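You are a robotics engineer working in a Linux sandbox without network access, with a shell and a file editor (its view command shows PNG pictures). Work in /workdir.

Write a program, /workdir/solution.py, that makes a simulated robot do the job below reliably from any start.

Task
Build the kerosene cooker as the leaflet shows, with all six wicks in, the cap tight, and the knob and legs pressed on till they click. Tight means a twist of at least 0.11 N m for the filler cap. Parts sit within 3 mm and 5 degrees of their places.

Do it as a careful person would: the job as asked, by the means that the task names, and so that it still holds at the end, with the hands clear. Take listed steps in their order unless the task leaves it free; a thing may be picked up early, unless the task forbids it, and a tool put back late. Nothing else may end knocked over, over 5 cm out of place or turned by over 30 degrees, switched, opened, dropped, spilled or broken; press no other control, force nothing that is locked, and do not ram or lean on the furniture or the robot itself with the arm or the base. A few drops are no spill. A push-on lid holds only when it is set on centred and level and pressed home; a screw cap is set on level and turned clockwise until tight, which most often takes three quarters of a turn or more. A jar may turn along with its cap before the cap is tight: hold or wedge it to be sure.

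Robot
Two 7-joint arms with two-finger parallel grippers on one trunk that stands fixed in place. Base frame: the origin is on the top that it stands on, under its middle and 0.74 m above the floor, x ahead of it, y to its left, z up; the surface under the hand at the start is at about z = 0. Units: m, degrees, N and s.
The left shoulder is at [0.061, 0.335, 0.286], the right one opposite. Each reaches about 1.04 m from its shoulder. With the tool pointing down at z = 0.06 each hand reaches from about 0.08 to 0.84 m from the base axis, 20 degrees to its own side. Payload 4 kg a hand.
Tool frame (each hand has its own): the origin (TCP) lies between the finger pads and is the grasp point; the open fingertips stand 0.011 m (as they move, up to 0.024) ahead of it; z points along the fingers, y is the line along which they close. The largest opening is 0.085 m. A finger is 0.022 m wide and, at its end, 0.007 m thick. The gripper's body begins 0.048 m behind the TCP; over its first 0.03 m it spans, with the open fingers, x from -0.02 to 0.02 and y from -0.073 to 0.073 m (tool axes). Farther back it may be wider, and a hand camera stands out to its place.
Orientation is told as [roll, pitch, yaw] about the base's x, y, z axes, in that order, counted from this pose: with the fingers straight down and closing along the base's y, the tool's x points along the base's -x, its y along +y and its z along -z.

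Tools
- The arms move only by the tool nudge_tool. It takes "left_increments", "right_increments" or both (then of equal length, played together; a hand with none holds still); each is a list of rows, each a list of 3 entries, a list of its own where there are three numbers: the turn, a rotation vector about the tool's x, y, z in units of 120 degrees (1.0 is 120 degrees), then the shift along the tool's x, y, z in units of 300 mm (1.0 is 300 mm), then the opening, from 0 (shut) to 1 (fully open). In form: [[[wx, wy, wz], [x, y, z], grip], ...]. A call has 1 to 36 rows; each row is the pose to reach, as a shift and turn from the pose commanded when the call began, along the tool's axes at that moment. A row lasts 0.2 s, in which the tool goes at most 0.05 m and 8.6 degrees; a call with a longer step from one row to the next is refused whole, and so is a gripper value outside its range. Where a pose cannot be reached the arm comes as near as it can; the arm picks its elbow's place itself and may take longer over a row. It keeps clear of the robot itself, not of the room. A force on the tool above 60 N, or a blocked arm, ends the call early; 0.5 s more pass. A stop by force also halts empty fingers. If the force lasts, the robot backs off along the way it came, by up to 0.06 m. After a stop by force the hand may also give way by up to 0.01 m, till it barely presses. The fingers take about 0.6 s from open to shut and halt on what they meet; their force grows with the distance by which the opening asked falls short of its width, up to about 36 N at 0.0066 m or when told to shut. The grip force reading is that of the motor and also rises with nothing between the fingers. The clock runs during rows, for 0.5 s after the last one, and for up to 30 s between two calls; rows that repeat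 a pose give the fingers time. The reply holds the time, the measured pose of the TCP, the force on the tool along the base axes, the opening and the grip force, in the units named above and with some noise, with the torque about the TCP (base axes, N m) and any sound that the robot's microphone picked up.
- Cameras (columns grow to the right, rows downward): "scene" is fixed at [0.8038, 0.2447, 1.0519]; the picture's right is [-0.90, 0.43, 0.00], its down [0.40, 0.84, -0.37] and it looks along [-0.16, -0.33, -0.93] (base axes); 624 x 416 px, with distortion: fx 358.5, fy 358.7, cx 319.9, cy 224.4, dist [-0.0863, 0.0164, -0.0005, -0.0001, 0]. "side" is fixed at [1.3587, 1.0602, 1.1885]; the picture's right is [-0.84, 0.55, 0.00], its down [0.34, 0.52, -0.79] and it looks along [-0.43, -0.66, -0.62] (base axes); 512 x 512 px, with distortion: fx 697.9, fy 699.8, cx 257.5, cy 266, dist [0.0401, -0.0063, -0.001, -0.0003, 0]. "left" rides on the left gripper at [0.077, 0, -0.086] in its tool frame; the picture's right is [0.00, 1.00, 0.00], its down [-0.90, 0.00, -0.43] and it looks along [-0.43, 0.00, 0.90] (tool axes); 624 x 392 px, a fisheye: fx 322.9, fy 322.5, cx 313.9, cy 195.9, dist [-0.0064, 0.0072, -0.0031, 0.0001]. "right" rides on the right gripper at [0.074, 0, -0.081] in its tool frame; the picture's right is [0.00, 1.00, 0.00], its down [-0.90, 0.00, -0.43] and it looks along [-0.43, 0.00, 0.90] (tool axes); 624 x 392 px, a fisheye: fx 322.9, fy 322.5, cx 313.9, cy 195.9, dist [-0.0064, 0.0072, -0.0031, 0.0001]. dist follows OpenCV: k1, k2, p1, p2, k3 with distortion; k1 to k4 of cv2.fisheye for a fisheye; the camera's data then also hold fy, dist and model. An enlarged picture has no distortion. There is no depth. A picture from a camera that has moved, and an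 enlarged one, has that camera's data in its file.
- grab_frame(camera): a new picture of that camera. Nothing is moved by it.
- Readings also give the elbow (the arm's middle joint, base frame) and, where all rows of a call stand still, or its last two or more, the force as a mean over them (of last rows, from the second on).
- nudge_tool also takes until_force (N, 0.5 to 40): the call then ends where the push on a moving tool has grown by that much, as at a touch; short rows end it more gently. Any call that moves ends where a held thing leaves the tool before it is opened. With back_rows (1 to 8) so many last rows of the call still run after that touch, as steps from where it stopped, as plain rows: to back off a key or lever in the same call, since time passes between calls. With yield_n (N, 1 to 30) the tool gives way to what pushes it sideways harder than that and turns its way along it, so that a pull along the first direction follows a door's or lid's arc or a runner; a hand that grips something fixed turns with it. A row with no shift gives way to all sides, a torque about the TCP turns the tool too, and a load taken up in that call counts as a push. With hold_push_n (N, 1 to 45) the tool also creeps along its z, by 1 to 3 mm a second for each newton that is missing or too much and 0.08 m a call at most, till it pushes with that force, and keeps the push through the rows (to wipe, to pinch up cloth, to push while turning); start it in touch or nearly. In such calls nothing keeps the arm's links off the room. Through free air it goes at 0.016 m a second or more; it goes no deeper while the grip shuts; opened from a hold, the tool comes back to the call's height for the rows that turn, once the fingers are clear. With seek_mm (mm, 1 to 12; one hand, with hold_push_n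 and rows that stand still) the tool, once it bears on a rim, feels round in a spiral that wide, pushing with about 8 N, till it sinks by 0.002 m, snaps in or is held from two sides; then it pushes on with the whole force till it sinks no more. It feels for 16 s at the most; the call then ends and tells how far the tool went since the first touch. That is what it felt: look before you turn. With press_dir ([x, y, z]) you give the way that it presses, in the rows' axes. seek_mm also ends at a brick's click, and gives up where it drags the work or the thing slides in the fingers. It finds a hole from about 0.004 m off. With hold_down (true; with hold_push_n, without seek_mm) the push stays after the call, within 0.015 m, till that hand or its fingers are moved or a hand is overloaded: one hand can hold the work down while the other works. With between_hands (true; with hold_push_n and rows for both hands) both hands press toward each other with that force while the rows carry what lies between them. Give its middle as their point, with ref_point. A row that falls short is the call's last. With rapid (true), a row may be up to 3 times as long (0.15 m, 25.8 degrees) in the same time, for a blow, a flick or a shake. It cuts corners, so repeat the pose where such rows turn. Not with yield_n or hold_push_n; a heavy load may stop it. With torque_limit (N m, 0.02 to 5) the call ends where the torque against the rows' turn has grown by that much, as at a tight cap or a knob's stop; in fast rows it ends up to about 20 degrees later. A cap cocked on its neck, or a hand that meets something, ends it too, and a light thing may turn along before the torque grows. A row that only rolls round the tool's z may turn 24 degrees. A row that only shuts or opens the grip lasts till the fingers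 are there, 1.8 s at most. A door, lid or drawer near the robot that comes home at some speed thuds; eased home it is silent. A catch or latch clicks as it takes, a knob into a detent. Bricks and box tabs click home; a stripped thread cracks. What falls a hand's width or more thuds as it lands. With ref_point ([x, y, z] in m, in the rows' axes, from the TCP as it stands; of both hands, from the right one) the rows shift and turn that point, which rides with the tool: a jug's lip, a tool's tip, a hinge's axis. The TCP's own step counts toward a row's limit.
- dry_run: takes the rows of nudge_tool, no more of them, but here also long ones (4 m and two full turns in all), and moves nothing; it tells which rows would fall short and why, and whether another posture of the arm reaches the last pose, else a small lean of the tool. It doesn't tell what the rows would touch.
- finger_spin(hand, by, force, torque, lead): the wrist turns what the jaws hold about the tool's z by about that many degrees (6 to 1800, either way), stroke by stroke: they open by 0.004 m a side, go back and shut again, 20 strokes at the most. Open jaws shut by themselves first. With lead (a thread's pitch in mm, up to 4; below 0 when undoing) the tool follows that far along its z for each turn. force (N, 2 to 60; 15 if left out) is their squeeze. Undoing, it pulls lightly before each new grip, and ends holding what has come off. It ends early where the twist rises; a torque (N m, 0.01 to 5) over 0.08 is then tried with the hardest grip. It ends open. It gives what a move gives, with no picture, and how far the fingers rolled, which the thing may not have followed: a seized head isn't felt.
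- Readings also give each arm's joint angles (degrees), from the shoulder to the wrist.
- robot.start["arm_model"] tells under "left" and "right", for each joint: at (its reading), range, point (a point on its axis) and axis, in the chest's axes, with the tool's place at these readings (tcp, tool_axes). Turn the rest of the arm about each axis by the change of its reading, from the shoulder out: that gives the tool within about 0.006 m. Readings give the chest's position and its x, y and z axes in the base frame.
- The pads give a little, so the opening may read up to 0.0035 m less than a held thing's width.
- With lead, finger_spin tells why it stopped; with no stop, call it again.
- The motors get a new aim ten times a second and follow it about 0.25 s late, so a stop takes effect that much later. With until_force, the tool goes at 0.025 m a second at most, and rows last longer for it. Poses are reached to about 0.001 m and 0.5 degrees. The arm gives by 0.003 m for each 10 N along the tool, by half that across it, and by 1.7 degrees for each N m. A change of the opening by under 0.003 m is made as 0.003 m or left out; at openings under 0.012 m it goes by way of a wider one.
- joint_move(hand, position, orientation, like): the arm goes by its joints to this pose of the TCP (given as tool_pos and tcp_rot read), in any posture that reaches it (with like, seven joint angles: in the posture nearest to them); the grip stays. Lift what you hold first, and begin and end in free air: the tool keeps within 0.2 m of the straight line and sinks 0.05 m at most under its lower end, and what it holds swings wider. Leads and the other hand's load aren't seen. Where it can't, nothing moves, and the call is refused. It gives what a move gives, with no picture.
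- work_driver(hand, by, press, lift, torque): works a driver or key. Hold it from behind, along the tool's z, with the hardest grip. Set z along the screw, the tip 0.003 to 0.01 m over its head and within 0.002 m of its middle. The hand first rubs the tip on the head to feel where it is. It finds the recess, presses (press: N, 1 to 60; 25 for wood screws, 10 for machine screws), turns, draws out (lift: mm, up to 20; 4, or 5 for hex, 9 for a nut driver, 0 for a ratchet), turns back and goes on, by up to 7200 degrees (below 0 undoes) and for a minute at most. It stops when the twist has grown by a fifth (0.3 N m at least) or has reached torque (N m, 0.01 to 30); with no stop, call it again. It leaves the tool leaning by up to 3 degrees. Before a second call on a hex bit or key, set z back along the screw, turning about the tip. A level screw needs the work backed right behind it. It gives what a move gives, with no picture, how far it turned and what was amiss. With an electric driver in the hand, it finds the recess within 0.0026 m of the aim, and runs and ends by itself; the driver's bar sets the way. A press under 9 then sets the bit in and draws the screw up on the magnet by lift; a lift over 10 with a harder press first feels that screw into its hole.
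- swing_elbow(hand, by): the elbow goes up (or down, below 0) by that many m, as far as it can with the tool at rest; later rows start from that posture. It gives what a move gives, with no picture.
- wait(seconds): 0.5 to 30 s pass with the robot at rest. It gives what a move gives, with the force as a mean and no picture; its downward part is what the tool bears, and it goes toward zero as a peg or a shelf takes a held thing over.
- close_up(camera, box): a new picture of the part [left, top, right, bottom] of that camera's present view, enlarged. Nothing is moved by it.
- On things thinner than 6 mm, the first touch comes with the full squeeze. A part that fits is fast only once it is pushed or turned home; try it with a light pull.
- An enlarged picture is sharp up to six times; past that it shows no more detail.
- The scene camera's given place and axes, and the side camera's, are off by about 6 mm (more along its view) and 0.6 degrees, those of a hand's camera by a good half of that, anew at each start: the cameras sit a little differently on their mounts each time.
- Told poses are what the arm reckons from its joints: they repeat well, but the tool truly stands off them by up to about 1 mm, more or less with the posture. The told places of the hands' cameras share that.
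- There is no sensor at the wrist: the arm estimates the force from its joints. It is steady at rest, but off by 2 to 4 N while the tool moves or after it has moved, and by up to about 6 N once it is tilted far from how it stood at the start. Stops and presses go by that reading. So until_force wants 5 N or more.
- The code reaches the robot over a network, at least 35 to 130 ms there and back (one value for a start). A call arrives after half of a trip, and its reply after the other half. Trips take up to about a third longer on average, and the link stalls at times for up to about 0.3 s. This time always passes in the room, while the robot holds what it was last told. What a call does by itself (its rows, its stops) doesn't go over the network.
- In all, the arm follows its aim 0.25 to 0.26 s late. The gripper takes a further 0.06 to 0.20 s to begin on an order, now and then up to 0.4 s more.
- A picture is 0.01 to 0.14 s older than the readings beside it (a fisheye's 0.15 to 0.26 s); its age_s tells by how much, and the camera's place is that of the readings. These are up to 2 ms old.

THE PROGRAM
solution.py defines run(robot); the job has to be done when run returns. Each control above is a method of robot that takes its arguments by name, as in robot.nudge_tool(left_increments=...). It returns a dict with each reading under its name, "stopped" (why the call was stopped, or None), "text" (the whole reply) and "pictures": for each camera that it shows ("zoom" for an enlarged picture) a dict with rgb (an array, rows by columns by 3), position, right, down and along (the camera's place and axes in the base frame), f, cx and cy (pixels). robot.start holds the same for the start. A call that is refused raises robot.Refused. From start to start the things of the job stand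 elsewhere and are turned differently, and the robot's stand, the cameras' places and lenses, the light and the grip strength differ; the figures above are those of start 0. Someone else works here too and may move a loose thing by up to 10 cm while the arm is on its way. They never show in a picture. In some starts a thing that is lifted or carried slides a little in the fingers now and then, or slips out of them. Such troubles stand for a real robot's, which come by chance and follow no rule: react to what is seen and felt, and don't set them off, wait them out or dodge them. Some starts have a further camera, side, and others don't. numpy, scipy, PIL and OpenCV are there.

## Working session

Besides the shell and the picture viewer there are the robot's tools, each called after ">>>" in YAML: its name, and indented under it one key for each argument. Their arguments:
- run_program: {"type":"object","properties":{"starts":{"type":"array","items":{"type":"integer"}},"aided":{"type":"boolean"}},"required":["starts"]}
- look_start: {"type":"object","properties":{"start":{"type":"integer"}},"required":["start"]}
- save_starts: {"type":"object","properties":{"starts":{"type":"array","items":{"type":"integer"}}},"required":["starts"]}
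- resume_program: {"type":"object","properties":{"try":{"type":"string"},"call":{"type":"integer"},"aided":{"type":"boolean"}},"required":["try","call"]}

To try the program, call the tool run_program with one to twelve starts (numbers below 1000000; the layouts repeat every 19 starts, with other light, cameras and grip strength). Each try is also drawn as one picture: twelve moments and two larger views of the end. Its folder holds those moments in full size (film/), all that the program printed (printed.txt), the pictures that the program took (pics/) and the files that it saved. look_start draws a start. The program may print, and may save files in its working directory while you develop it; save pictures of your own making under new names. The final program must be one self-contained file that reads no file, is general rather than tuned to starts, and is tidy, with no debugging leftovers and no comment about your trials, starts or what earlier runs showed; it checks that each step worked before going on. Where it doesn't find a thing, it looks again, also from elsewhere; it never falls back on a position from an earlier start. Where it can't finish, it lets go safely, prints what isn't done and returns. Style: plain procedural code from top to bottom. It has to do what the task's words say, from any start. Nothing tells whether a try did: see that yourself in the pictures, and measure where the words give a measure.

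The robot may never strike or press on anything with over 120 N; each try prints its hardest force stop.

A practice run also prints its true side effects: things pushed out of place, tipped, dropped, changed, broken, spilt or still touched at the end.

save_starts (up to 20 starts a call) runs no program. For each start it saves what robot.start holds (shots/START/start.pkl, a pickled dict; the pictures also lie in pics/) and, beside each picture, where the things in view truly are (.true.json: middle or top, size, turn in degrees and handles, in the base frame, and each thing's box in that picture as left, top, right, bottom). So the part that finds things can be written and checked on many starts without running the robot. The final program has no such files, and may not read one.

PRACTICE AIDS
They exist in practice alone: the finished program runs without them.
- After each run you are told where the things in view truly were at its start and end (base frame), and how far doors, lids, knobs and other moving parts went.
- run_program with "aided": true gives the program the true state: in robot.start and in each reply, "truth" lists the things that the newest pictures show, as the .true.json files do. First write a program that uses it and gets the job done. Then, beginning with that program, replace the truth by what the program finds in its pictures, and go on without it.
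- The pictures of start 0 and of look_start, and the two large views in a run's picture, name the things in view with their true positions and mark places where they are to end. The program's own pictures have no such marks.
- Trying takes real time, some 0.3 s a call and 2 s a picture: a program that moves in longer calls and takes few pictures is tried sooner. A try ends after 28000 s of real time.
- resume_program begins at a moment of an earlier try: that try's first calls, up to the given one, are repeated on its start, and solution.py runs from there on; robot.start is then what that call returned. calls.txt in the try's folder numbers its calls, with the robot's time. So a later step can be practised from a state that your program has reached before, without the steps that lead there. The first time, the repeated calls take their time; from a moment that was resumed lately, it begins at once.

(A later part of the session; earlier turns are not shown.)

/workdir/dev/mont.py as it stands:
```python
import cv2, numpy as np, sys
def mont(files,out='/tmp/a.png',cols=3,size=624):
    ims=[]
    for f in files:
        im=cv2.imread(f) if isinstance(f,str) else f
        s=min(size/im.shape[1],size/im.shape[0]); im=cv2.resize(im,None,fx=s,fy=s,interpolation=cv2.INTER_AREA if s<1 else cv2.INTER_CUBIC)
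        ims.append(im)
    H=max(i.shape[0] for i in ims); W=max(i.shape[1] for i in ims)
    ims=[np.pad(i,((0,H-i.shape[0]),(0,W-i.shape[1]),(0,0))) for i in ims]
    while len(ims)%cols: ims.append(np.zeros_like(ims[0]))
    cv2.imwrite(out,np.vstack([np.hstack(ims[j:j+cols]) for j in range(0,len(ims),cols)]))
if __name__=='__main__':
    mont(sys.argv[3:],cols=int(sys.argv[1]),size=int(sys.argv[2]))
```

```bash
cd /workdir/dev; cat src/80_work.py; cat /workdir/runs/031_start78/calls.txt | grep -n "close_up" | cut -c1-150 | head -70
```

```text
# ---------------------------------------------------------------- taking and putting down

def look_again(hand, name):
    """Measures a thing from just above it, and looks around if it is not as it was."""
    kind, expected = S.things[name]
    middle = middle_of(kind, expected)
    view = photograph(hand, middle, size_of(kind) + 0.015)
    fallen_leg = kind == "leg" and tilt_of(expected) > 20
    T, share = (fit_flat if fallen_leg else refit)(name, kind, expected, [view], 3.0)
    if fallen_leg and share < 0.35:
        lose_sight(name, middle)
    if share < 0.55 and not fallen_leg:
        score, T = settle_on(name, kind, [view], middle, 0.012, 0.0015)
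        note("second look", name, share, score, fmt(T))  #DBG
        T, share = refit(name, kind, T, [view], 1.0)
        if score < 0.45 or share < 0.45:
            lose_sight(name, middle)
    if kind == "wick" and T[:3, 2] @ expected[:3, 2] < 0:
        T = end_for_end(kind, T)
    T = keep_spin(kind, expected, right_way_round(kind, T, [view]))
    note("look", name, share, fmt(T), np.round((T - expected)[:3, 3] / MM, 1))  #DBG
    S.things[name] = (kind, T)
    return T


def take(name, plan):
    hand, kind, expected = plan.hand, S.things[name][0], plan.start
    S.things[name] = (kind, expected)
    note("take", name, hand, "lean", plan.grip.lean, plan.grip.mounts, "cost", plan.cost)  #DBG
    make_way(hand)
    S.opening[hand] = plan.width
    hover = shifted(plan.pick, UP * HOVER)
    travel(hand, hover)
    S.shunned.append(plan.pick)
    if off_pose(hand, hover):
        straighten(hand)
        raise Again("the arm did not get there")
    T = look_again(hand, name)
    if np.linalg.norm((T - expected)[:3, 3]) > 0.005 or turn_between(T, expected) > 6:
        raise Again(f"the {name} lies otherwise than planned")
    deeper = 0.8 * MM if kind == "wick" and 80 < tilt_of(T) < 100 else 0
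    pick = shifted(T @ inverse(expected) @ plan.pick, -UP * deeper)
    line_to(hand, shifted(pick, UP * min(0.045, SHAPES[kind].height / 2 + 0.012)))
    line_to(hand, pick, 0.004, rest=1, until_force=10)
    if tool_pose(hand)[2, 3] > pick[2, 3] + 0.0025:
        line_to(hand, hover, rest=1)
        raise Again("the fingers met something")
    set_opening(hand, 0)
    note("gripped", width_of(hand) / MM, S.reading[hand + "_finger_force"], np.round((tool_pose(hand) - pick)[:3, 3] / MM, 1))  #DBG
    if not -3.6 * MM < width_of(hand) - plan.grip.thickness < 2.5 * MM or width_of(hand) < 1.2 * MM:
        set_opening(hand, plan.width)
        line_to(hand, hover, rest=1)
        lose_sight(name, middle_of(kind, T))
    in_tool = inverse(tool_pose(hand)) @ T
    in_tool[1, 3] = (inverse(pick) @ T)[1, 3]
    S.held[hand] = SimpleNamespace(name=name, kind=kind, pose=in_tool, planned=in_tool, width=width_of(hand),
                                   grip=plan.grip, release=plan.grip.release, origin=T, pick=pick)
    rise(hand, 0.03, 0.008)


def carry(hand, goal):
    """Brings the load to a pose in free air."""
    for _ in range(2):
        tool = goal @ inverse(S.held[hand].pose)
        travel(hand, tool)
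        if not off_pose(hand, tool):
            return
    raise Again(f"the arm cannot bring the {S.held[hand].name} to its place")


def measure_load(hand):
    """Finds how the load really sits in the fingers; it may have slid or swung. A wick is judged by its
    ends, as its sides run along the pads. Returns how clearly the load shows."""
    held = S.held[hand]
    view = photograph(hand, middle_of(held.kind, tool_pose(hand) @ held.pose), size_of(held.kind) + 0.012)
    check_load(hand)
    look, hiding = "wick ends" if held.kind == "wick" else held.kind, others_than()
    expected, pads = view.tool @ held.pose, view.tool @ pose(UP * 0.015)

    def slipped(T, swing, aside=0, out=0):
        return pads @ pose((aside * MM, 0, out * MM)) @ turn_y(swing) @ inverse(pads) @ T

    def merit(found):
        slid = np.linalg.norm(apply(inverse(found[0]), pads[:3, 3]) - apply(inverse(expected), pads[:3, 3]))
        loose = not between_pads(held.kind, inverse(view.tool) @ found[0], view.width)
        return found[1] - 0.006 * slid / MM - 0.001 * turn_between(found[0], expected) - loose

    def best_fit(starts, spread, coarse):
        return max((fit(look, start, [view], spread, pads, hiding, coarse * MM) for start in starts), key=merit)

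    T, share = best_fit([expected], (0.8, 0.5, 0.4, 0.5, 0.8, 0.5), 0.8)
    loose = best_fit([expected], (2.5, 0.5, 3, 1, 5, 1), 1.6)
    if min(share, loose[1]) < 0.62:
        swung = [slipped(expected, swing) for swing in range(-66, 67, 6)]
        slides = grid((0, 0.008), 0.014, 0.001)[:, [0, 2, 1]] @ pads[:3, :3].T
        slid = [best_matches(look, [view], [start], slides, 0.002)[0][1] for start in swung]
        loose = best_fit(swung + slid + [slipped(expected, 0, 0, out) for out in (-4, 4, 8, 12)],
                         (2.5, 0.5, 3, 1, 5, 1), 1.6)
        loose = best_fit([slipped(loose[0], *(2 * np.array(way) - 2)) for way in np.ndindex(3, 3, 3)],
                         (1.5, 0.5, 1.5, 1, 2, 1), 0.8)
    note("load", share, np.round((inverse(view.tool) @ T - held.pose)[:3, 3] / MM, 1), turn_between(T, expected), "loose", loose[1], np.round((inverse(view.tool) @ loose[0] - held.pose)[:3, 3] / MM, 1), turn_between(loose[0], expected))  #DBG
    if merit(loose) > share + 0.03:
        T, share = loose
    if share > 0.35:
        held.pose = inverse(view.tool) @ keep_spin(held.kind, expected, T)
    return share


def let_go(hand):
    held = S.held.pop(hand)
    S.things[held.name] = (held.kind, tool_pose(hand) @ held.pose)
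    set_opening(hand, held.release)
    rise(hand, HOVER, rest=1)


def load_pose(hand):
    return tool_pose(hand) @ S.held[hand].pose


def height_over(hand, goal):
    return (load_pose(hand) - goal)[2, 3]


def lower(hand, goal, force, deeper):
    """Lowers the load to a pose, slowly at the end, and stops where it bears on something."""
    tool = goal @ inverse(S.held[hand].pose)
    start, end = tool_pose(hand), shifted(tool, -UP * deeper)
    near = shifted(tool, UP * min(0.024, start[2, 3] - tool[2, 3]))
    play(hand, between(start, near, 0.004) + between(near, end, 0.002) + [end], until_force=force)
    note("lowered", np.round((load_pose(hand) - goal)[:3, 3] / MM, 1), *last(hand))  #DBG


def inland(points):
    """How far points lie inside the stretch between the boards and the arms, which is sure to be table."""
    corners = [apply(T, SHAPES["board"].lines[:, :3]) for kind, T in S.things.values() if kind == "board"]
    table = cv2.convexHull(np.vstack(corners + list(S.shoulder.values()))[:, :2].astype(np.float32))
    return np.array([cv2.pointPolygonTest(table, tuple(point[:2]), True) for point in points])


def free_spots(name, near):
    """Level places on the boards and the table with room around them, the handiest first."""
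    kind, cloud = S.things[name][0], obstacles([name])
    size, spots = max(min(size_of(kind), 0.06), SHAPES[kind].radius), grid(near, 0.5, 0.02)
    inside = inland(spots) - size
    spots[:, 2] = floor_under(spots, size + 0.008)
    level = (spots[:, 2] == floor_under(spots, -size - 0.008)) & (spots[:, 2] <= BOARD_TOP)
    away = np.linalg.norm(spots[:, :2] - near[:2], axis=1)
    sound = level & ((inside > 0.02) | (away < MM))
    spots, cloud = spots[sound], cloud[cloud[:, 2] > BOARD_TOP + 0.002][::2]
    gaps = np.linalg.norm(spots[:, None, :2] - cloud[:, :2], axis=2)
    room = gaps.min(axis=1) - size
    headroom = (gaps - 0.6 * cloud[:, 2]).min(axis=1)
    merit = np.minimum(room, 0.06) + 0.5 * np.minimum(headroom, 0.08) - 0.12 * away[sound]
    chosen = []
    for k in np.argsort(-merit):
        if room[k] > 0.012 and all(np.linalg.norm(spots[k] - other) > 0.06 for other in chosen):
            chosen.append(spots[k])
    return chosen[:8]


def has_shifted(held):
    """Whether the load sits so differently in the fingers that its way must be planned anew."""
    return np.linalg.norm((held.pose - held.planned)[:3, 3]) > 0.005 or turn_between(held.pose, held.planned) > 6


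def handiest(hand, goals, above, watch=None):
    """Of several poses for the load, the one that the hand can best bring it to as it now sits."""
    held, now = S.held[hand], joints_of(hand)
    options = usable(hand, [goal @ inverse(held.pose) for goal in goals], held.release, obstacles(), above, watch)
    if not options:
        raise Again(f"the {held.name} cannot be set down as it sits in the fingers")
    held.planned = held.pose
    return min(options, key=lambda option: option[0] + np.abs(option[2] - now).max() / 200)[1] @ held.pose


def put_down(hand, goal):
    held = S.held[hand]
    middle = pose(middle_of(held.kind, goal))
    above = max(lift_needed(goal, box_around(held.kind), obstacles(), 0.0), 0) + 0.02
    for _ in range(3):
        if has_shifted(held):
            goal = handiest(hand, [middle @ turn_z(a) @ inverse(middle) @ goal for a in range(0, 360, 15)], above)
        carry(hand, shifted(goal, UP * above))
        measure_load(hand)
        if not has_shifted(held):
            break
    goal = keep_spin(held.kind, load_pose(hand), goal)
    line_to(hand, shifted(goal, UP * (above - 0.008)) @ inverse(held.pose), 0.008)
    for _ in range(2):
        lower(hand, goal, 8, 0.3 * MM)
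        if height_over(hand, goal) < 0.003:
            break
    let_go(hand)
    S.things[held.name] = (held.kind, goal)


def put_back_loads():
    """Frees the hands by setting what they hold down where it was taken from, if need be just as it hangs."""
    for hand, held in list(S.held.items()):
        with suppress(Again, Trouble, S.robot.Refused):
            put_down(hand, held.origin)
        with suppress(Again, Trouble, S.robot.Refused):
            if hand in S.held:
                travel(hand, shifted(held.pick, UP * HOVER))
        with suppress(Again):
            if hand in S.held:
                line_to(hand, shifted(tool_pose(hand), -UP * (tool_pose(hand) - held.pick)[2, 3]), until_force=8)
                let_go(hand)


def plan_aside(name, plan_onward):
    """A move that stands a thing up on a free spot from which it can be taken further, or None. One
    that is upside down or hemmed in is first laid on its side, or just moved to where there is room.
    The spreader is set on its rim, from where it tips upright."""
    kind, T = S.things[name]
    spots = free_spots(name, middle_of(kind, T))
    on_side = [stance_at(kind, toward, 60 if kind == "spreader" else 90) for toward in range(0, 360, 30)]
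    on_side = [shifted(stance, -UP * apply(stance, SURFACES[kind])[:, 2].min()) for stance in on_side]
    ladder = ([[np.eye(4)]] * (SHAPES[kind].radius > 0.01) + [on_side] * (kind != "ring")
              + [[end_for_end(kind, np.eye(4))]] * (kind in ("cap", "knob")))

    def plan_to(start, stances, spot):
        goals = [shifted(stance, spot) @ turn_z(a) for stance in stances for a in range(0, 360, 15)]
        return plan_move(name, start, goals, GRIPS[kind], 0.04)

    for rung, stances in enumerate(ladder):
        plans = []
        for spot in spots if tilt_of(stances[0]) > tilt_of(T) - 125 else ():
            if len(plans) == 3 or not plan_to(T, stances, spot):
                continue
            onward = [(plan_to(shifted(stance, spot), ladder[rung - 1], spot) if rung
                       else plan_onward(shifted(stance, spot)), stance) for stance in stances]
            for second, stance in sorted((way for way in onward if way[0]), key=lambda way: way[0].cost):
                first = plan_to(T, [stance], spot)
                if first:
                    plans.append((first.cost + second.cost + 0.15 * len(plans), first))
                    break
        if plans:
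            return min(plans, key=lambda choice: choice[0])[1]
    return None


def room_around(kind, T, points):
    """How far the nearest of the points stays off a thing; below 0 if one lies inside it."""
    form, (x, y, z) = SHAPES[kind], apply(inverse(T), points).T
    return np.maximum(np.hypot(x, y) - form.radius, np.abs(z - form.height / 2) - form.height / 2).min(initial=0.04)


def pushed(kind, T, aim, by):
    """Where a thing goes when a point on its axis is pushed along. The far end of a rod lags."""
    rest = 2 * (middle_of(kind, T) - aim)
    return pose(aim + by) @ turn_z(heading(rest - by) - heading(rest) if rest.any() else 0) @ pose(-aim) @ T


def free_pushes(name):
    """The pushes (aim, by) that run a thing into nothing and not toward the table's edge, those first
    that leave it the most room."""
    kind, T = S.things[name]
    middle, heights, fences = middle_of(kind, T), apply(T, SURFACES[kind])[:, 2], obstacles([name])
    fences = fences[(fences[:, 2] > heights.min() + 0.003) & (fences[:, 2] < heights.max() + 0.012)]
    fences[:, 2] = middle[2]
    least, pushes = min(room_around(kind, T, fences), 0.002) - 0.0015, []
    ends = (-0.4, 0.4) if kind in ("wick", "leg") and tilt_of(T) > 45 else ()
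    for aim in [middle + end * SHAPES[kind].height * T[:3, 2] for end in (0,) + ends]:
        for by in np.array(around(0.06, 0, 24) + around(0.03, 0, 24)):
            rooms = [room_around(kind, pushed(kind, T, aim, k * by), fences) for k in np.linspace(0.05, 1, 20)]
            now, rolled_on = inland([middle, middle + 0.12 * unit(by)])
            if min(rooms) > least and rolled_on > min(now + 0.01, 0.02):
                pushes.append((rooms[-1] + np.linalg.norm(fences - aim - by, axis=1).min(initial=0.04), aim, by))
    return [push[1:] for push in sorted(pushes, key=lambda push: -push[0])]


def plan_push(name, aim, by):
    """How a hand can give a thing this push with its shut fingertips, or None."""
    (kind, T), way, options = S.things[name], by + 0.004 * unit(by), []
    clouds = obstacles(), obstacles([name])
    for aside in (0, 0.007, -0.007):
        line = aim + aside * np.cross(UP, unit(by)) - np.arange(0, 0.2, 0.002)[:, None] * unit(by)
        tips = next(at for at in line if room_around(kind, T, at) > 0.013)
        tips[2] = floor_under(np.linspace(tips, tips + way, 8), 0.008).max() + 0.0015
        if tips[2] < aim[2] + 0.002:
            options += [(abs(aside) / 0.007 + abs(lean) / 20, hand,
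                         shifted(turn_z(heading(by) + a) @ turn_y(lean) @ DOWN @ pose(-UP * finger_tip(0)),
                                 tips + UP * polar(0.011, abs(lean))[1]))
                        for a in range(0, 360, 90) for lean in (0, 15, -15, 30, -30) for hand in HANDS]
    for _, hand, tool in sorted(options, key=lambda option: option[0]):
        if all(usable(hand, [shifted(tool, k * way)], 0, clouds[k > 0], HOVER) for k in (0, 1, 0.35, 0.7)):
            return SimpleNamespace(hand=hand, start=tool, end=shifted(tool, way), goal=pushed(kind, T, aim, by))
    return None


def shove(name):
    """Pushes a thing that no hand can grip a little way off, if it can be to where one can."""
    kind, plan = S.things[name][0], None
    for aim, by in free_pushes(name):
< truncated lines 297-383 >
...move(job.name, T, goals, grips, hover_height(job), mouth_of(job))


def plan_clearing(job, other):
    """A move that takes a later part out of the way of this one, or None if that does not help."""
    def helps(T):
        things, S.things = S.things, {**S.things, other.name: (other.kind, T)}
        plan = plan_mount(job, things[job.name][1]) or plan_aside(job.name, lambda U: plan_mount(job, U))
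        S.things = things
        return plan

    if np.linalg.norm((S.things[other.name][1] - S.things[job.name][1])[:2, 3]) > 0.2 or not helps(pose(-UP)):
        return None
    return plan_aside(other.name, lambda T: plan_mount(other, T) and helps(T))


def free_up(job):
    """For a part that no grip takes to its place: sets it down for a new grip, or else moves what is
    in the way, or else pushes it out into the open."""
    name, plan = job.name, plan_aside(job.name, lambda T: plan_mount(job, T))
    for other in STEPS[STEPS.index(job) + 1:]:
        if plan is None and other.name in S.things and SHAPES[other.kind].radius > 0.015:
            name, plan = other.name, plan_clearing(job, other)
    if plan is None:
        shove(job.name)
    note("set aside", name, fmt(plan.goal))  #DBG
    take(name, plan)
    put_down(plan.hand, plan.goal)
    raise Again(f"the {name} has been set down anew")


def feel_in(hand):
    """Lets the load bear lightly on what is just under it and feel round until it sinks in."""
    tool = tool_pose(hand)
    play(hand, [tool] * 2, hold_push_n=5, seek_mm=4, press_dir=(-tool[2, :3]).tolist())
    note("felt", np.round((load_pose(hand) - seat_of(next(j for j in STEPS if j.name == S.held[hand].name)))[:3, 3] / MM, 1), *last(hand))  #DBG


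def line_up(hand, job, goal, above):
    """Brings the load over its place and measures both, till neither has moved much. Returns the place."""
    held, moved = S.held[hand], 0
    for _ in range(5):
        if has_shifted(held) or moved > 0.02:
            goal = handiest(hand, [seat_of(job) @ spin for spin in spins_of(job.kind)], above, mouth_of(job))
        hover = shifted(keep_spin(job.kind, goal, seat_of(job)), UP * above)
        carry(hand, hover)
        moved = measure_place(hand, job)
        if moved < 0.008 and not off_pose(hand, hover @ inverse(held.pose)):
            if measure_load(hand) < 0.35:
                break
            if not has_shifted(held):
                return keep_spin(job.kind, goal, seat_of(job))
    raise Again(f"the {job.name} cannot be lined up with its place")


def insert(hand, job, goal):
    """Lowers the load into its place. The knob and the cap fit so closely that they are felt in, as is
    any other part that lands on a rim."""
    held, above, left_to_go = S.held[hand], hover_height(job), LEFT_TO_GO.get(job.kind, 0.0035)
    for attempt in range(4):
        goal = line_up(hand, job, goal, above)
        line_to(hand, shifted(goal, UP * (above - 0.009)) @ inverse(held.pose), 0.006)
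        if job.kind in ("knob", "cap"):
            if above > job.depth + 0.02:
                lower(hand, shifted(goal, UP * (job.depth + 0.006)), 10, 0)
            if height_over(hand, goal) < job.depth + 0.013:
                line_to(hand, shifted(goal, UP * (job.depth + 0.003)) @ inverse(held.pose), 0.003, rest=1)
                feel_in(hand)
        else:
            lower(hand, goal, 10, 1.5 * MM)
            if left_to_go <= height_over(hand, goal) < job.depth + (0.003 if attempt else -0.001):
                feel_in(hand)
        if height_over(hand, goal) < left_to_go and np.linalg.norm((load_pose(hand) - goal)[:2, 3]) < 0.01:
            return
        S.upset = True
        rise(hand, above - height_over(hand, goal), 0.006, rest=1)
    raise Again(f"the {job.name} does not go into its place")


def press_home(hand, job):
    """Presses a knob or leg down in the grip; it may slide in the fingers before it clicks."""
    end = shifted(tool_pose(hand), -UP * (height_over(hand, seat_of(job)) + 0.006))
    line_to(hand, end, 0.001, rest=2, until_force=22)
    note("press", np.round((load_pose(hand) - seat_of(job))[:3, 3] / MM, 1), *last(hand))  #DBG


def push_on(job):
    """Presses a knob or leg down with the shut fingertips. Returns the hand that did it."""
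    top = seat_of(job) @ pose(UP * SHAPES[job.kind].height)
    cloud, choices = obstacles([job.name]), []
    for hand in HANDS:
        for lean in (0, 15, -15, 28, -28):
            tips = pose((0, 3.5 * MM * (job.kind == "leg"), 0)) @ turn_y(lean) @ DOWN @ pose(
                (9.5 * MM * -np.sign(lean), 0, -finger_tip(0)))
            tools = [top @ spin @ tips for spin in spins_of(job.kind)]
            choices += [(cost + abs(lean) / 8 + np.abs(joints - joints_of(hand)).max() / 200, hand, T)
                        for cost, T, joints in usable(hand, tools, 0, cloud, 0.03)]
    if not choices:
        raise Trouble(f"no hand can press the {job.name}")
    _, hand, T = min(choices, key=lambda choice: choice[0])
    make_way(hand)
    S.opening[hand] = 0
    travel(hand, shifted(T, UP * 0.03))
    line_to(hand, shifted(T, UP * 0.012))
    clicks = S.clicks
    for force in (25, 38):
        line_to(hand, shifted(T, -UP * 0.014), 0.0015, rest=2, until_force=force)
        note("push", np.round((tool_pose(hand) - T)[:3, 3] / MM, 1), *last(hand))  #DBG
        if S.clicks > clicks:
            break
    line_to(hand, shifted(T, UP * 0.03))
    S.opening[hand] = 0.04
    rise(hand, 0.025, rest=2)
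    return hand


def measure_seated(hand, job):
    """Looks at a part in its place. Returns its pose there and how clearly it shows."""
    kind = job.kind
    seat = keep_spin(kind, S.things[job.name][1], seat_of(job)) if job.name in S.things else seat_of(job)
    view = photograph(hand, middle_of(kind, seat), size_of(kind) + 0.02)
    slack = (0.25, 0.25, 2, 0.5, 0.5, 1) if SHAPES[kind].radius < 0.015 else (0.6, 0.6, 2, 1, 1, 1)
    T, share = max((fit(kind, shifted(seat, UP * up), [view], slack, seat, others_than(job.name), coarse=1.2 * MM)
                    for up in (0, job.depth / 2)), key=lambda found: found[1])
    note("seat", job.name, share, np.round((T - seat)[:3, 3] / MM, 1), tilt_of(T))  #DBG
    return T, share


def square_up(hand):
    """Takes the cap anew on its neck, with the tool upright and right over it."""
    held = S.held[hand]
    cap = keep_spin("cap", load_pose(hand), pose(load_pose(hand)[:3, 3]))
    tool = keep_spin("cap", tool_pose(hand), cap @ held.grip.tool)
    if off_pose(hand, tool) or np.linalg.norm((tool_pose(hand) - tool)[:2, 3]) > 0.002:
        set_opening(hand, held.release + 0.004)
        line_to(hand, shifted(tool, UP * 0.006), 0.004)
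        line_to(hand, tool, 0.002, rest=1)
        set_opening(hand, 0)
        held.pose = inverse(tool_pose(hand)) @ cap


def screw_on(hand):
    """Turns the cap till the wrist feels it tight. One that binds long before the thread's end sits
    askew, and is undone to be set on anew."""
    square_up(hand)
    turned = 0
    for _ in range(8):
        reply = command("finger_spin", hand=hand, by=max(800 - turned, 150), torque=0.2, lead=2.0)
        rolled = abs(reply.get("fingers rolled", 0))
        turned, tight = turned + rolled, "twist" in str(reply["stopped"]) and rolled < 15
        note("spin", reply["stopped"], turned, reply.get("heard", ""), np.round((load_pose(hand) - seat_of(STEPS[1]))[:3, 3] / MM, 1))  #DBG
        if tight or turned > 1500:
            break
    if tight and turned > 560:
        S.held[hand].release = width_of(hand)
        return
    command("finger_spin", hand=hand, by=-min(turned + 180, 900), force=40, lead=-2.0)
    set_opening(hand, 0)
    line_to(hand, shifted(tool_pose(hand), UP * 0.02), 0.002, until_force=6)
    raise Again("the cap did not screw on")


def check_seat(hand, job):
    """Looks whether a part sits in its place, from a second side if in doubt; otherwise notes where it is."""
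    seat, slim = seat_of(job), SHAPES[job.kind].radius < 0.015
    for second in (False, True):
        if second:
            aside = polar(0.1, heading(tool_pose(hand)[:3, 0]) + 90)
            travel(hand, look_pose(hand, middle_of(job.kind, seat), size_of(job.kind) + 0.2, aside=aside))
            measure_place(hand, job)
        T, share = measure_seated(hand, job)
        off = (T - seat_of(job))[:3, 3]
        if share > 0.45 and tilt_of(T) < (5 if slim else 2.5) and off[2] < (0.004 if slim else 0.0028):
            S.things[job.name] = (job.kind, keep_spin(job.kind, T, seat_of(job)))
            return
    if share < 0.45:
        lose_sight(job.name, middle_of(job.kind, seat))
    S.things[job.name] = (job.kind, T)
    raise Again(f"the {job.name} does not sit right")


def review():
    """After a mishap at the tank, looks whether the loose parts on it still sit in their places."""
    tank = S.things["tank"][1][:3, 3]
    hand = nearest_hand(tank)
    for job in STEPS:
        covered = job.name == "small sleeve" and "spreader" in S.done
        if job.name in S.done and SHAPES[job.kind].radius > 0.015 and not covered:
            make_way(hand)
            travel(hand, look_pose(hand, tank + UP * 0.12, 0.25))
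            measure_place(hand, job)
            S.done.remove(job.name)
            check_seat(hand, job)
            S.done.append(job.name)
    S.upset = False


def look_in_place(job):
    """Looks whether a loose part that was lost over its place has fallen right into it."""
    middle = middle_of(job.kind, seat_of(job))
    if job.kind in ("cap", "knob", "leg") or np.linalg.norm((S.last_seen[job.name] - middle)[:2]) > 0.06:
        return
    hand = nearest_hand(middle)
    make_way(hand)
    aside = polar(0.13, heading(S.shoulder[hand] - middle))
    travel(hand, look_pose(hand, middle, size_of(job.kind) + 0.2, aside=aside))
    measure_place(hand, job)
    T, share = measure_seated(hand, job)
    if share > 0.55:
        S.things[job.name] = (job.kind, T)


def in_place(job):
    """Whether a loose part, such as one that has slipped, has come to rest just where it belongs."""
    T = S.things[job.name][1]
    seat = keep_spin(job.kind, T, seat_of(job))
    ends = (T, end_for_end("wick", T)) if job.kind == "wick" else (T,)
    return (job.kind not in ("cap", "knob", "leg")
            and np.linalg.norm(middle_of(job.kind, T) - middle_of(job.kind, seat)) < 0.0025
            and any((turn_between(end, seat) if job.kind == "ring" else tilt_of(end)) < 3 for end in ends))


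def mount(job):
    if job.name not in S.things and job.name in S.last_seen:
        look_in_place(job)
    if job.name not in S.things:
        find(job.name, job.kind)
    if S.upset:
        review()
    if in_place(job):
        S.things[job.name] = (job.kind, seat_of(job))
        return
    plan = plan_mount(job, S.things[job.name][1])
    if plan is None and examine(job.name, job.kind, middle_of(*S.things[job.name])):
        plan = plan_mount(job, S.things[job.name][1])
    if plan is None:
        free_up(job)
    hand = plan.hand
    take(job.name, plan)
    clicks = S.clicks
    insert(hand, job, plan.goal)
    if job.kind == "cap":
        screw_on(hand)
    if job.kind in ("knob", "leg") and S.clicks == clicks:
        press_home(hand, job)
    let_go(hand)
    if job.kind in ("knob", "leg") and S.clicks == clicks:
        hand = push_on(job)
    measure_seated(hand, job) if job.kind in ("knob", "leg", "cap") else 0  #DBG
    if job.kind == "cap" or job.kind in ("knob", "leg") and S.clicks > clicks:
        S.things[job.name] = (job.kind, seat_of(job))
    else:
        check_seat(hand, job)
    if job.kind in ("knob", "leg") and S.clicks == clicks:
        print(f"the {job.name} is in its place, but was not heard to click")


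def build():
    """Takes the steps in their order; one that goes wrong is planned anew from what is seen then."""
    tries = dict.fromkeys((job.name for job in STEPS), 0)
    while len(S.done) < len(STEPS):
        job = next(job for job in STEPS if job.name not in S.done)
        tries[job.name] += 1
        if tries[job.name] > 10:
            raise Trouble(f"the {job.name} could not be fitted")
        try:
            mount(job)
            S.done.append(job.name)
            S.shunned.clear()
        except (Again, S.robot.Refused) as reason:
            print(reason)
            note("again:", reason)  #DBG
            put_back_loads()


def survey():
    """Finds all the things, starting from the scene camera's view or else from that of a hand."""
    for camera in ("scene",) + HANDS:
        try:
            find_layout(camera)
            views = []
            for hand in HANDS[::-1]:
                calibrate(hand, yaw_known=bool(views))
                views += survey_views(hand, S.things[hand + " board"][1][:3, 3])
                survey_board(hand, views[-2:])
            rough = S.things["leaflet"][1]
            T, share = fit("leaflet", rough, views, (10, 10, 0.1, 0.1, 0.1, 1.5), pose(rough[:3, 3]), coarse=5 * MM)
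            note("leaflet", share, fmt(inverse(rough) @ T))  #DBG
            S.things["leaflet"] = ("leaflet", T if share > 0.4 else rough)
            return
        except (Again, Trouble) as reason:
            if S.bumps > 2:
                raise
            print(reason)
    raise Trouble("the work was not found")


def run(robot):
    set_up(robot)
    try:
        survey()
        build()
        print("the cooker is built")
    except Exception as reason:
        print(f"stopped: {reason}; not done:", ", ".join(job.name for job in STEPS if job.name not in S.done))
        note("stopped:", reason)  #DBG
        put_back_loads()
    for hand in HANDS:
        try:
            go_home(hand)
        except (Again, Trouble, robot.Refused) as reason:
            print(reason)
    note("end", len(S.done))  #DBG
5:5 16.0 s close_up
7:7 22.6 s close_up
9:9 27.8 s close_up
11:11 32.1 s close_up
14:14 38.0 s close_up
17:17 48.7 s close_up
20:20 59.9 s close_up
22:22 65.1 s close_up
24:24 69.3 s close_up
26:26 73.0 s close_up
29:29 79.5 s close_up
31:31 82.0 s close_up
34:34 121.5 s close_up
36:36 125.2 s close_up
38:38 129.3 s close_up
40:40 133.0 s close_up
43:43 139.3 s close_up
45:45 142.2 s close_up
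47:47 157.4 s close_up
49:49 161.4 s close_up
51:51 167.2 s close_up
53:53 174.6 s close_up
59:59 186.1 s close_up
65:65 195.4 s close_up
71:71 205.7 s close_up
72:72 205.9 s close_up
85:85 234.4 s close_up
89:89 248.1 s close_up
91:91 253.3 s close_up
93:93 255.4 s close_up
95:95 261.5 s close_up
98:98 271.0 s close_up
100:100 276.0 s close_up
102:102 279.0 s close_up
104:104 288.4 s close_up
106:106 291.1 s close_up
108:108 299.6 s close_up
110:110 302.8 s close_up
113:113 321.4 s close_up
116:116 329.8 s close_up
119:119 342.1 s close_up
121:121 344.9 s close_up
123:123 377.7 s close_up
125:125 380.8 s close_up
127:127 414.5 s close_up
129:129 418.1 s close_up
131:131 425.7 s close_up
133:133 429.4 s close_up
135:135 438.3 s close_up
137:137 442.1 s close_up
```

```bash
cd /workdir; python3 dev/mont.py 6 330 $(ls runs/031_start78/pics/*_zoom.png | head -30); ls runs/031_start78/pics/*_zoom.png | xargs -n1 basename | tr '\n' ' '
```

```text
007_zoom.png 010_zoom.png 013_zoom.png 015_zoom.png 019_zoom.png 023_zoom.png 027_zoom.png 030_zoom.png 032_zoom.png 035_zoom.png 039_zoom.png 041_zoom.png 045_zoom.png 048_zoom.png 050_zoom.png 053_zoom.png 056_zoom.png 059_zoom.png 062_zoom.png 064_zoom.png 067_zoom.png 069_zoom.png 077_zoom.png 083_zoom.png 090_zoom.png 091_zoom.png 107_zoom.png 112_zoom.png 114_zoom.png 116_zoom.png 119_zoom.png 122_zoom.png 125_zoom.png 127_zoom.png 129_zoom.png 132_zoom.png 134_zoom.png 136_zoom.png 140_zoom.png 143_zoom.png 147_zoom.png 149_zoom.png 152_zoom.png 154_zoom.png 157_zoom.png 159_zoom.png 161_zoom.png 163_zoom.png 166_zoom.png 168_zoom.png 
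```

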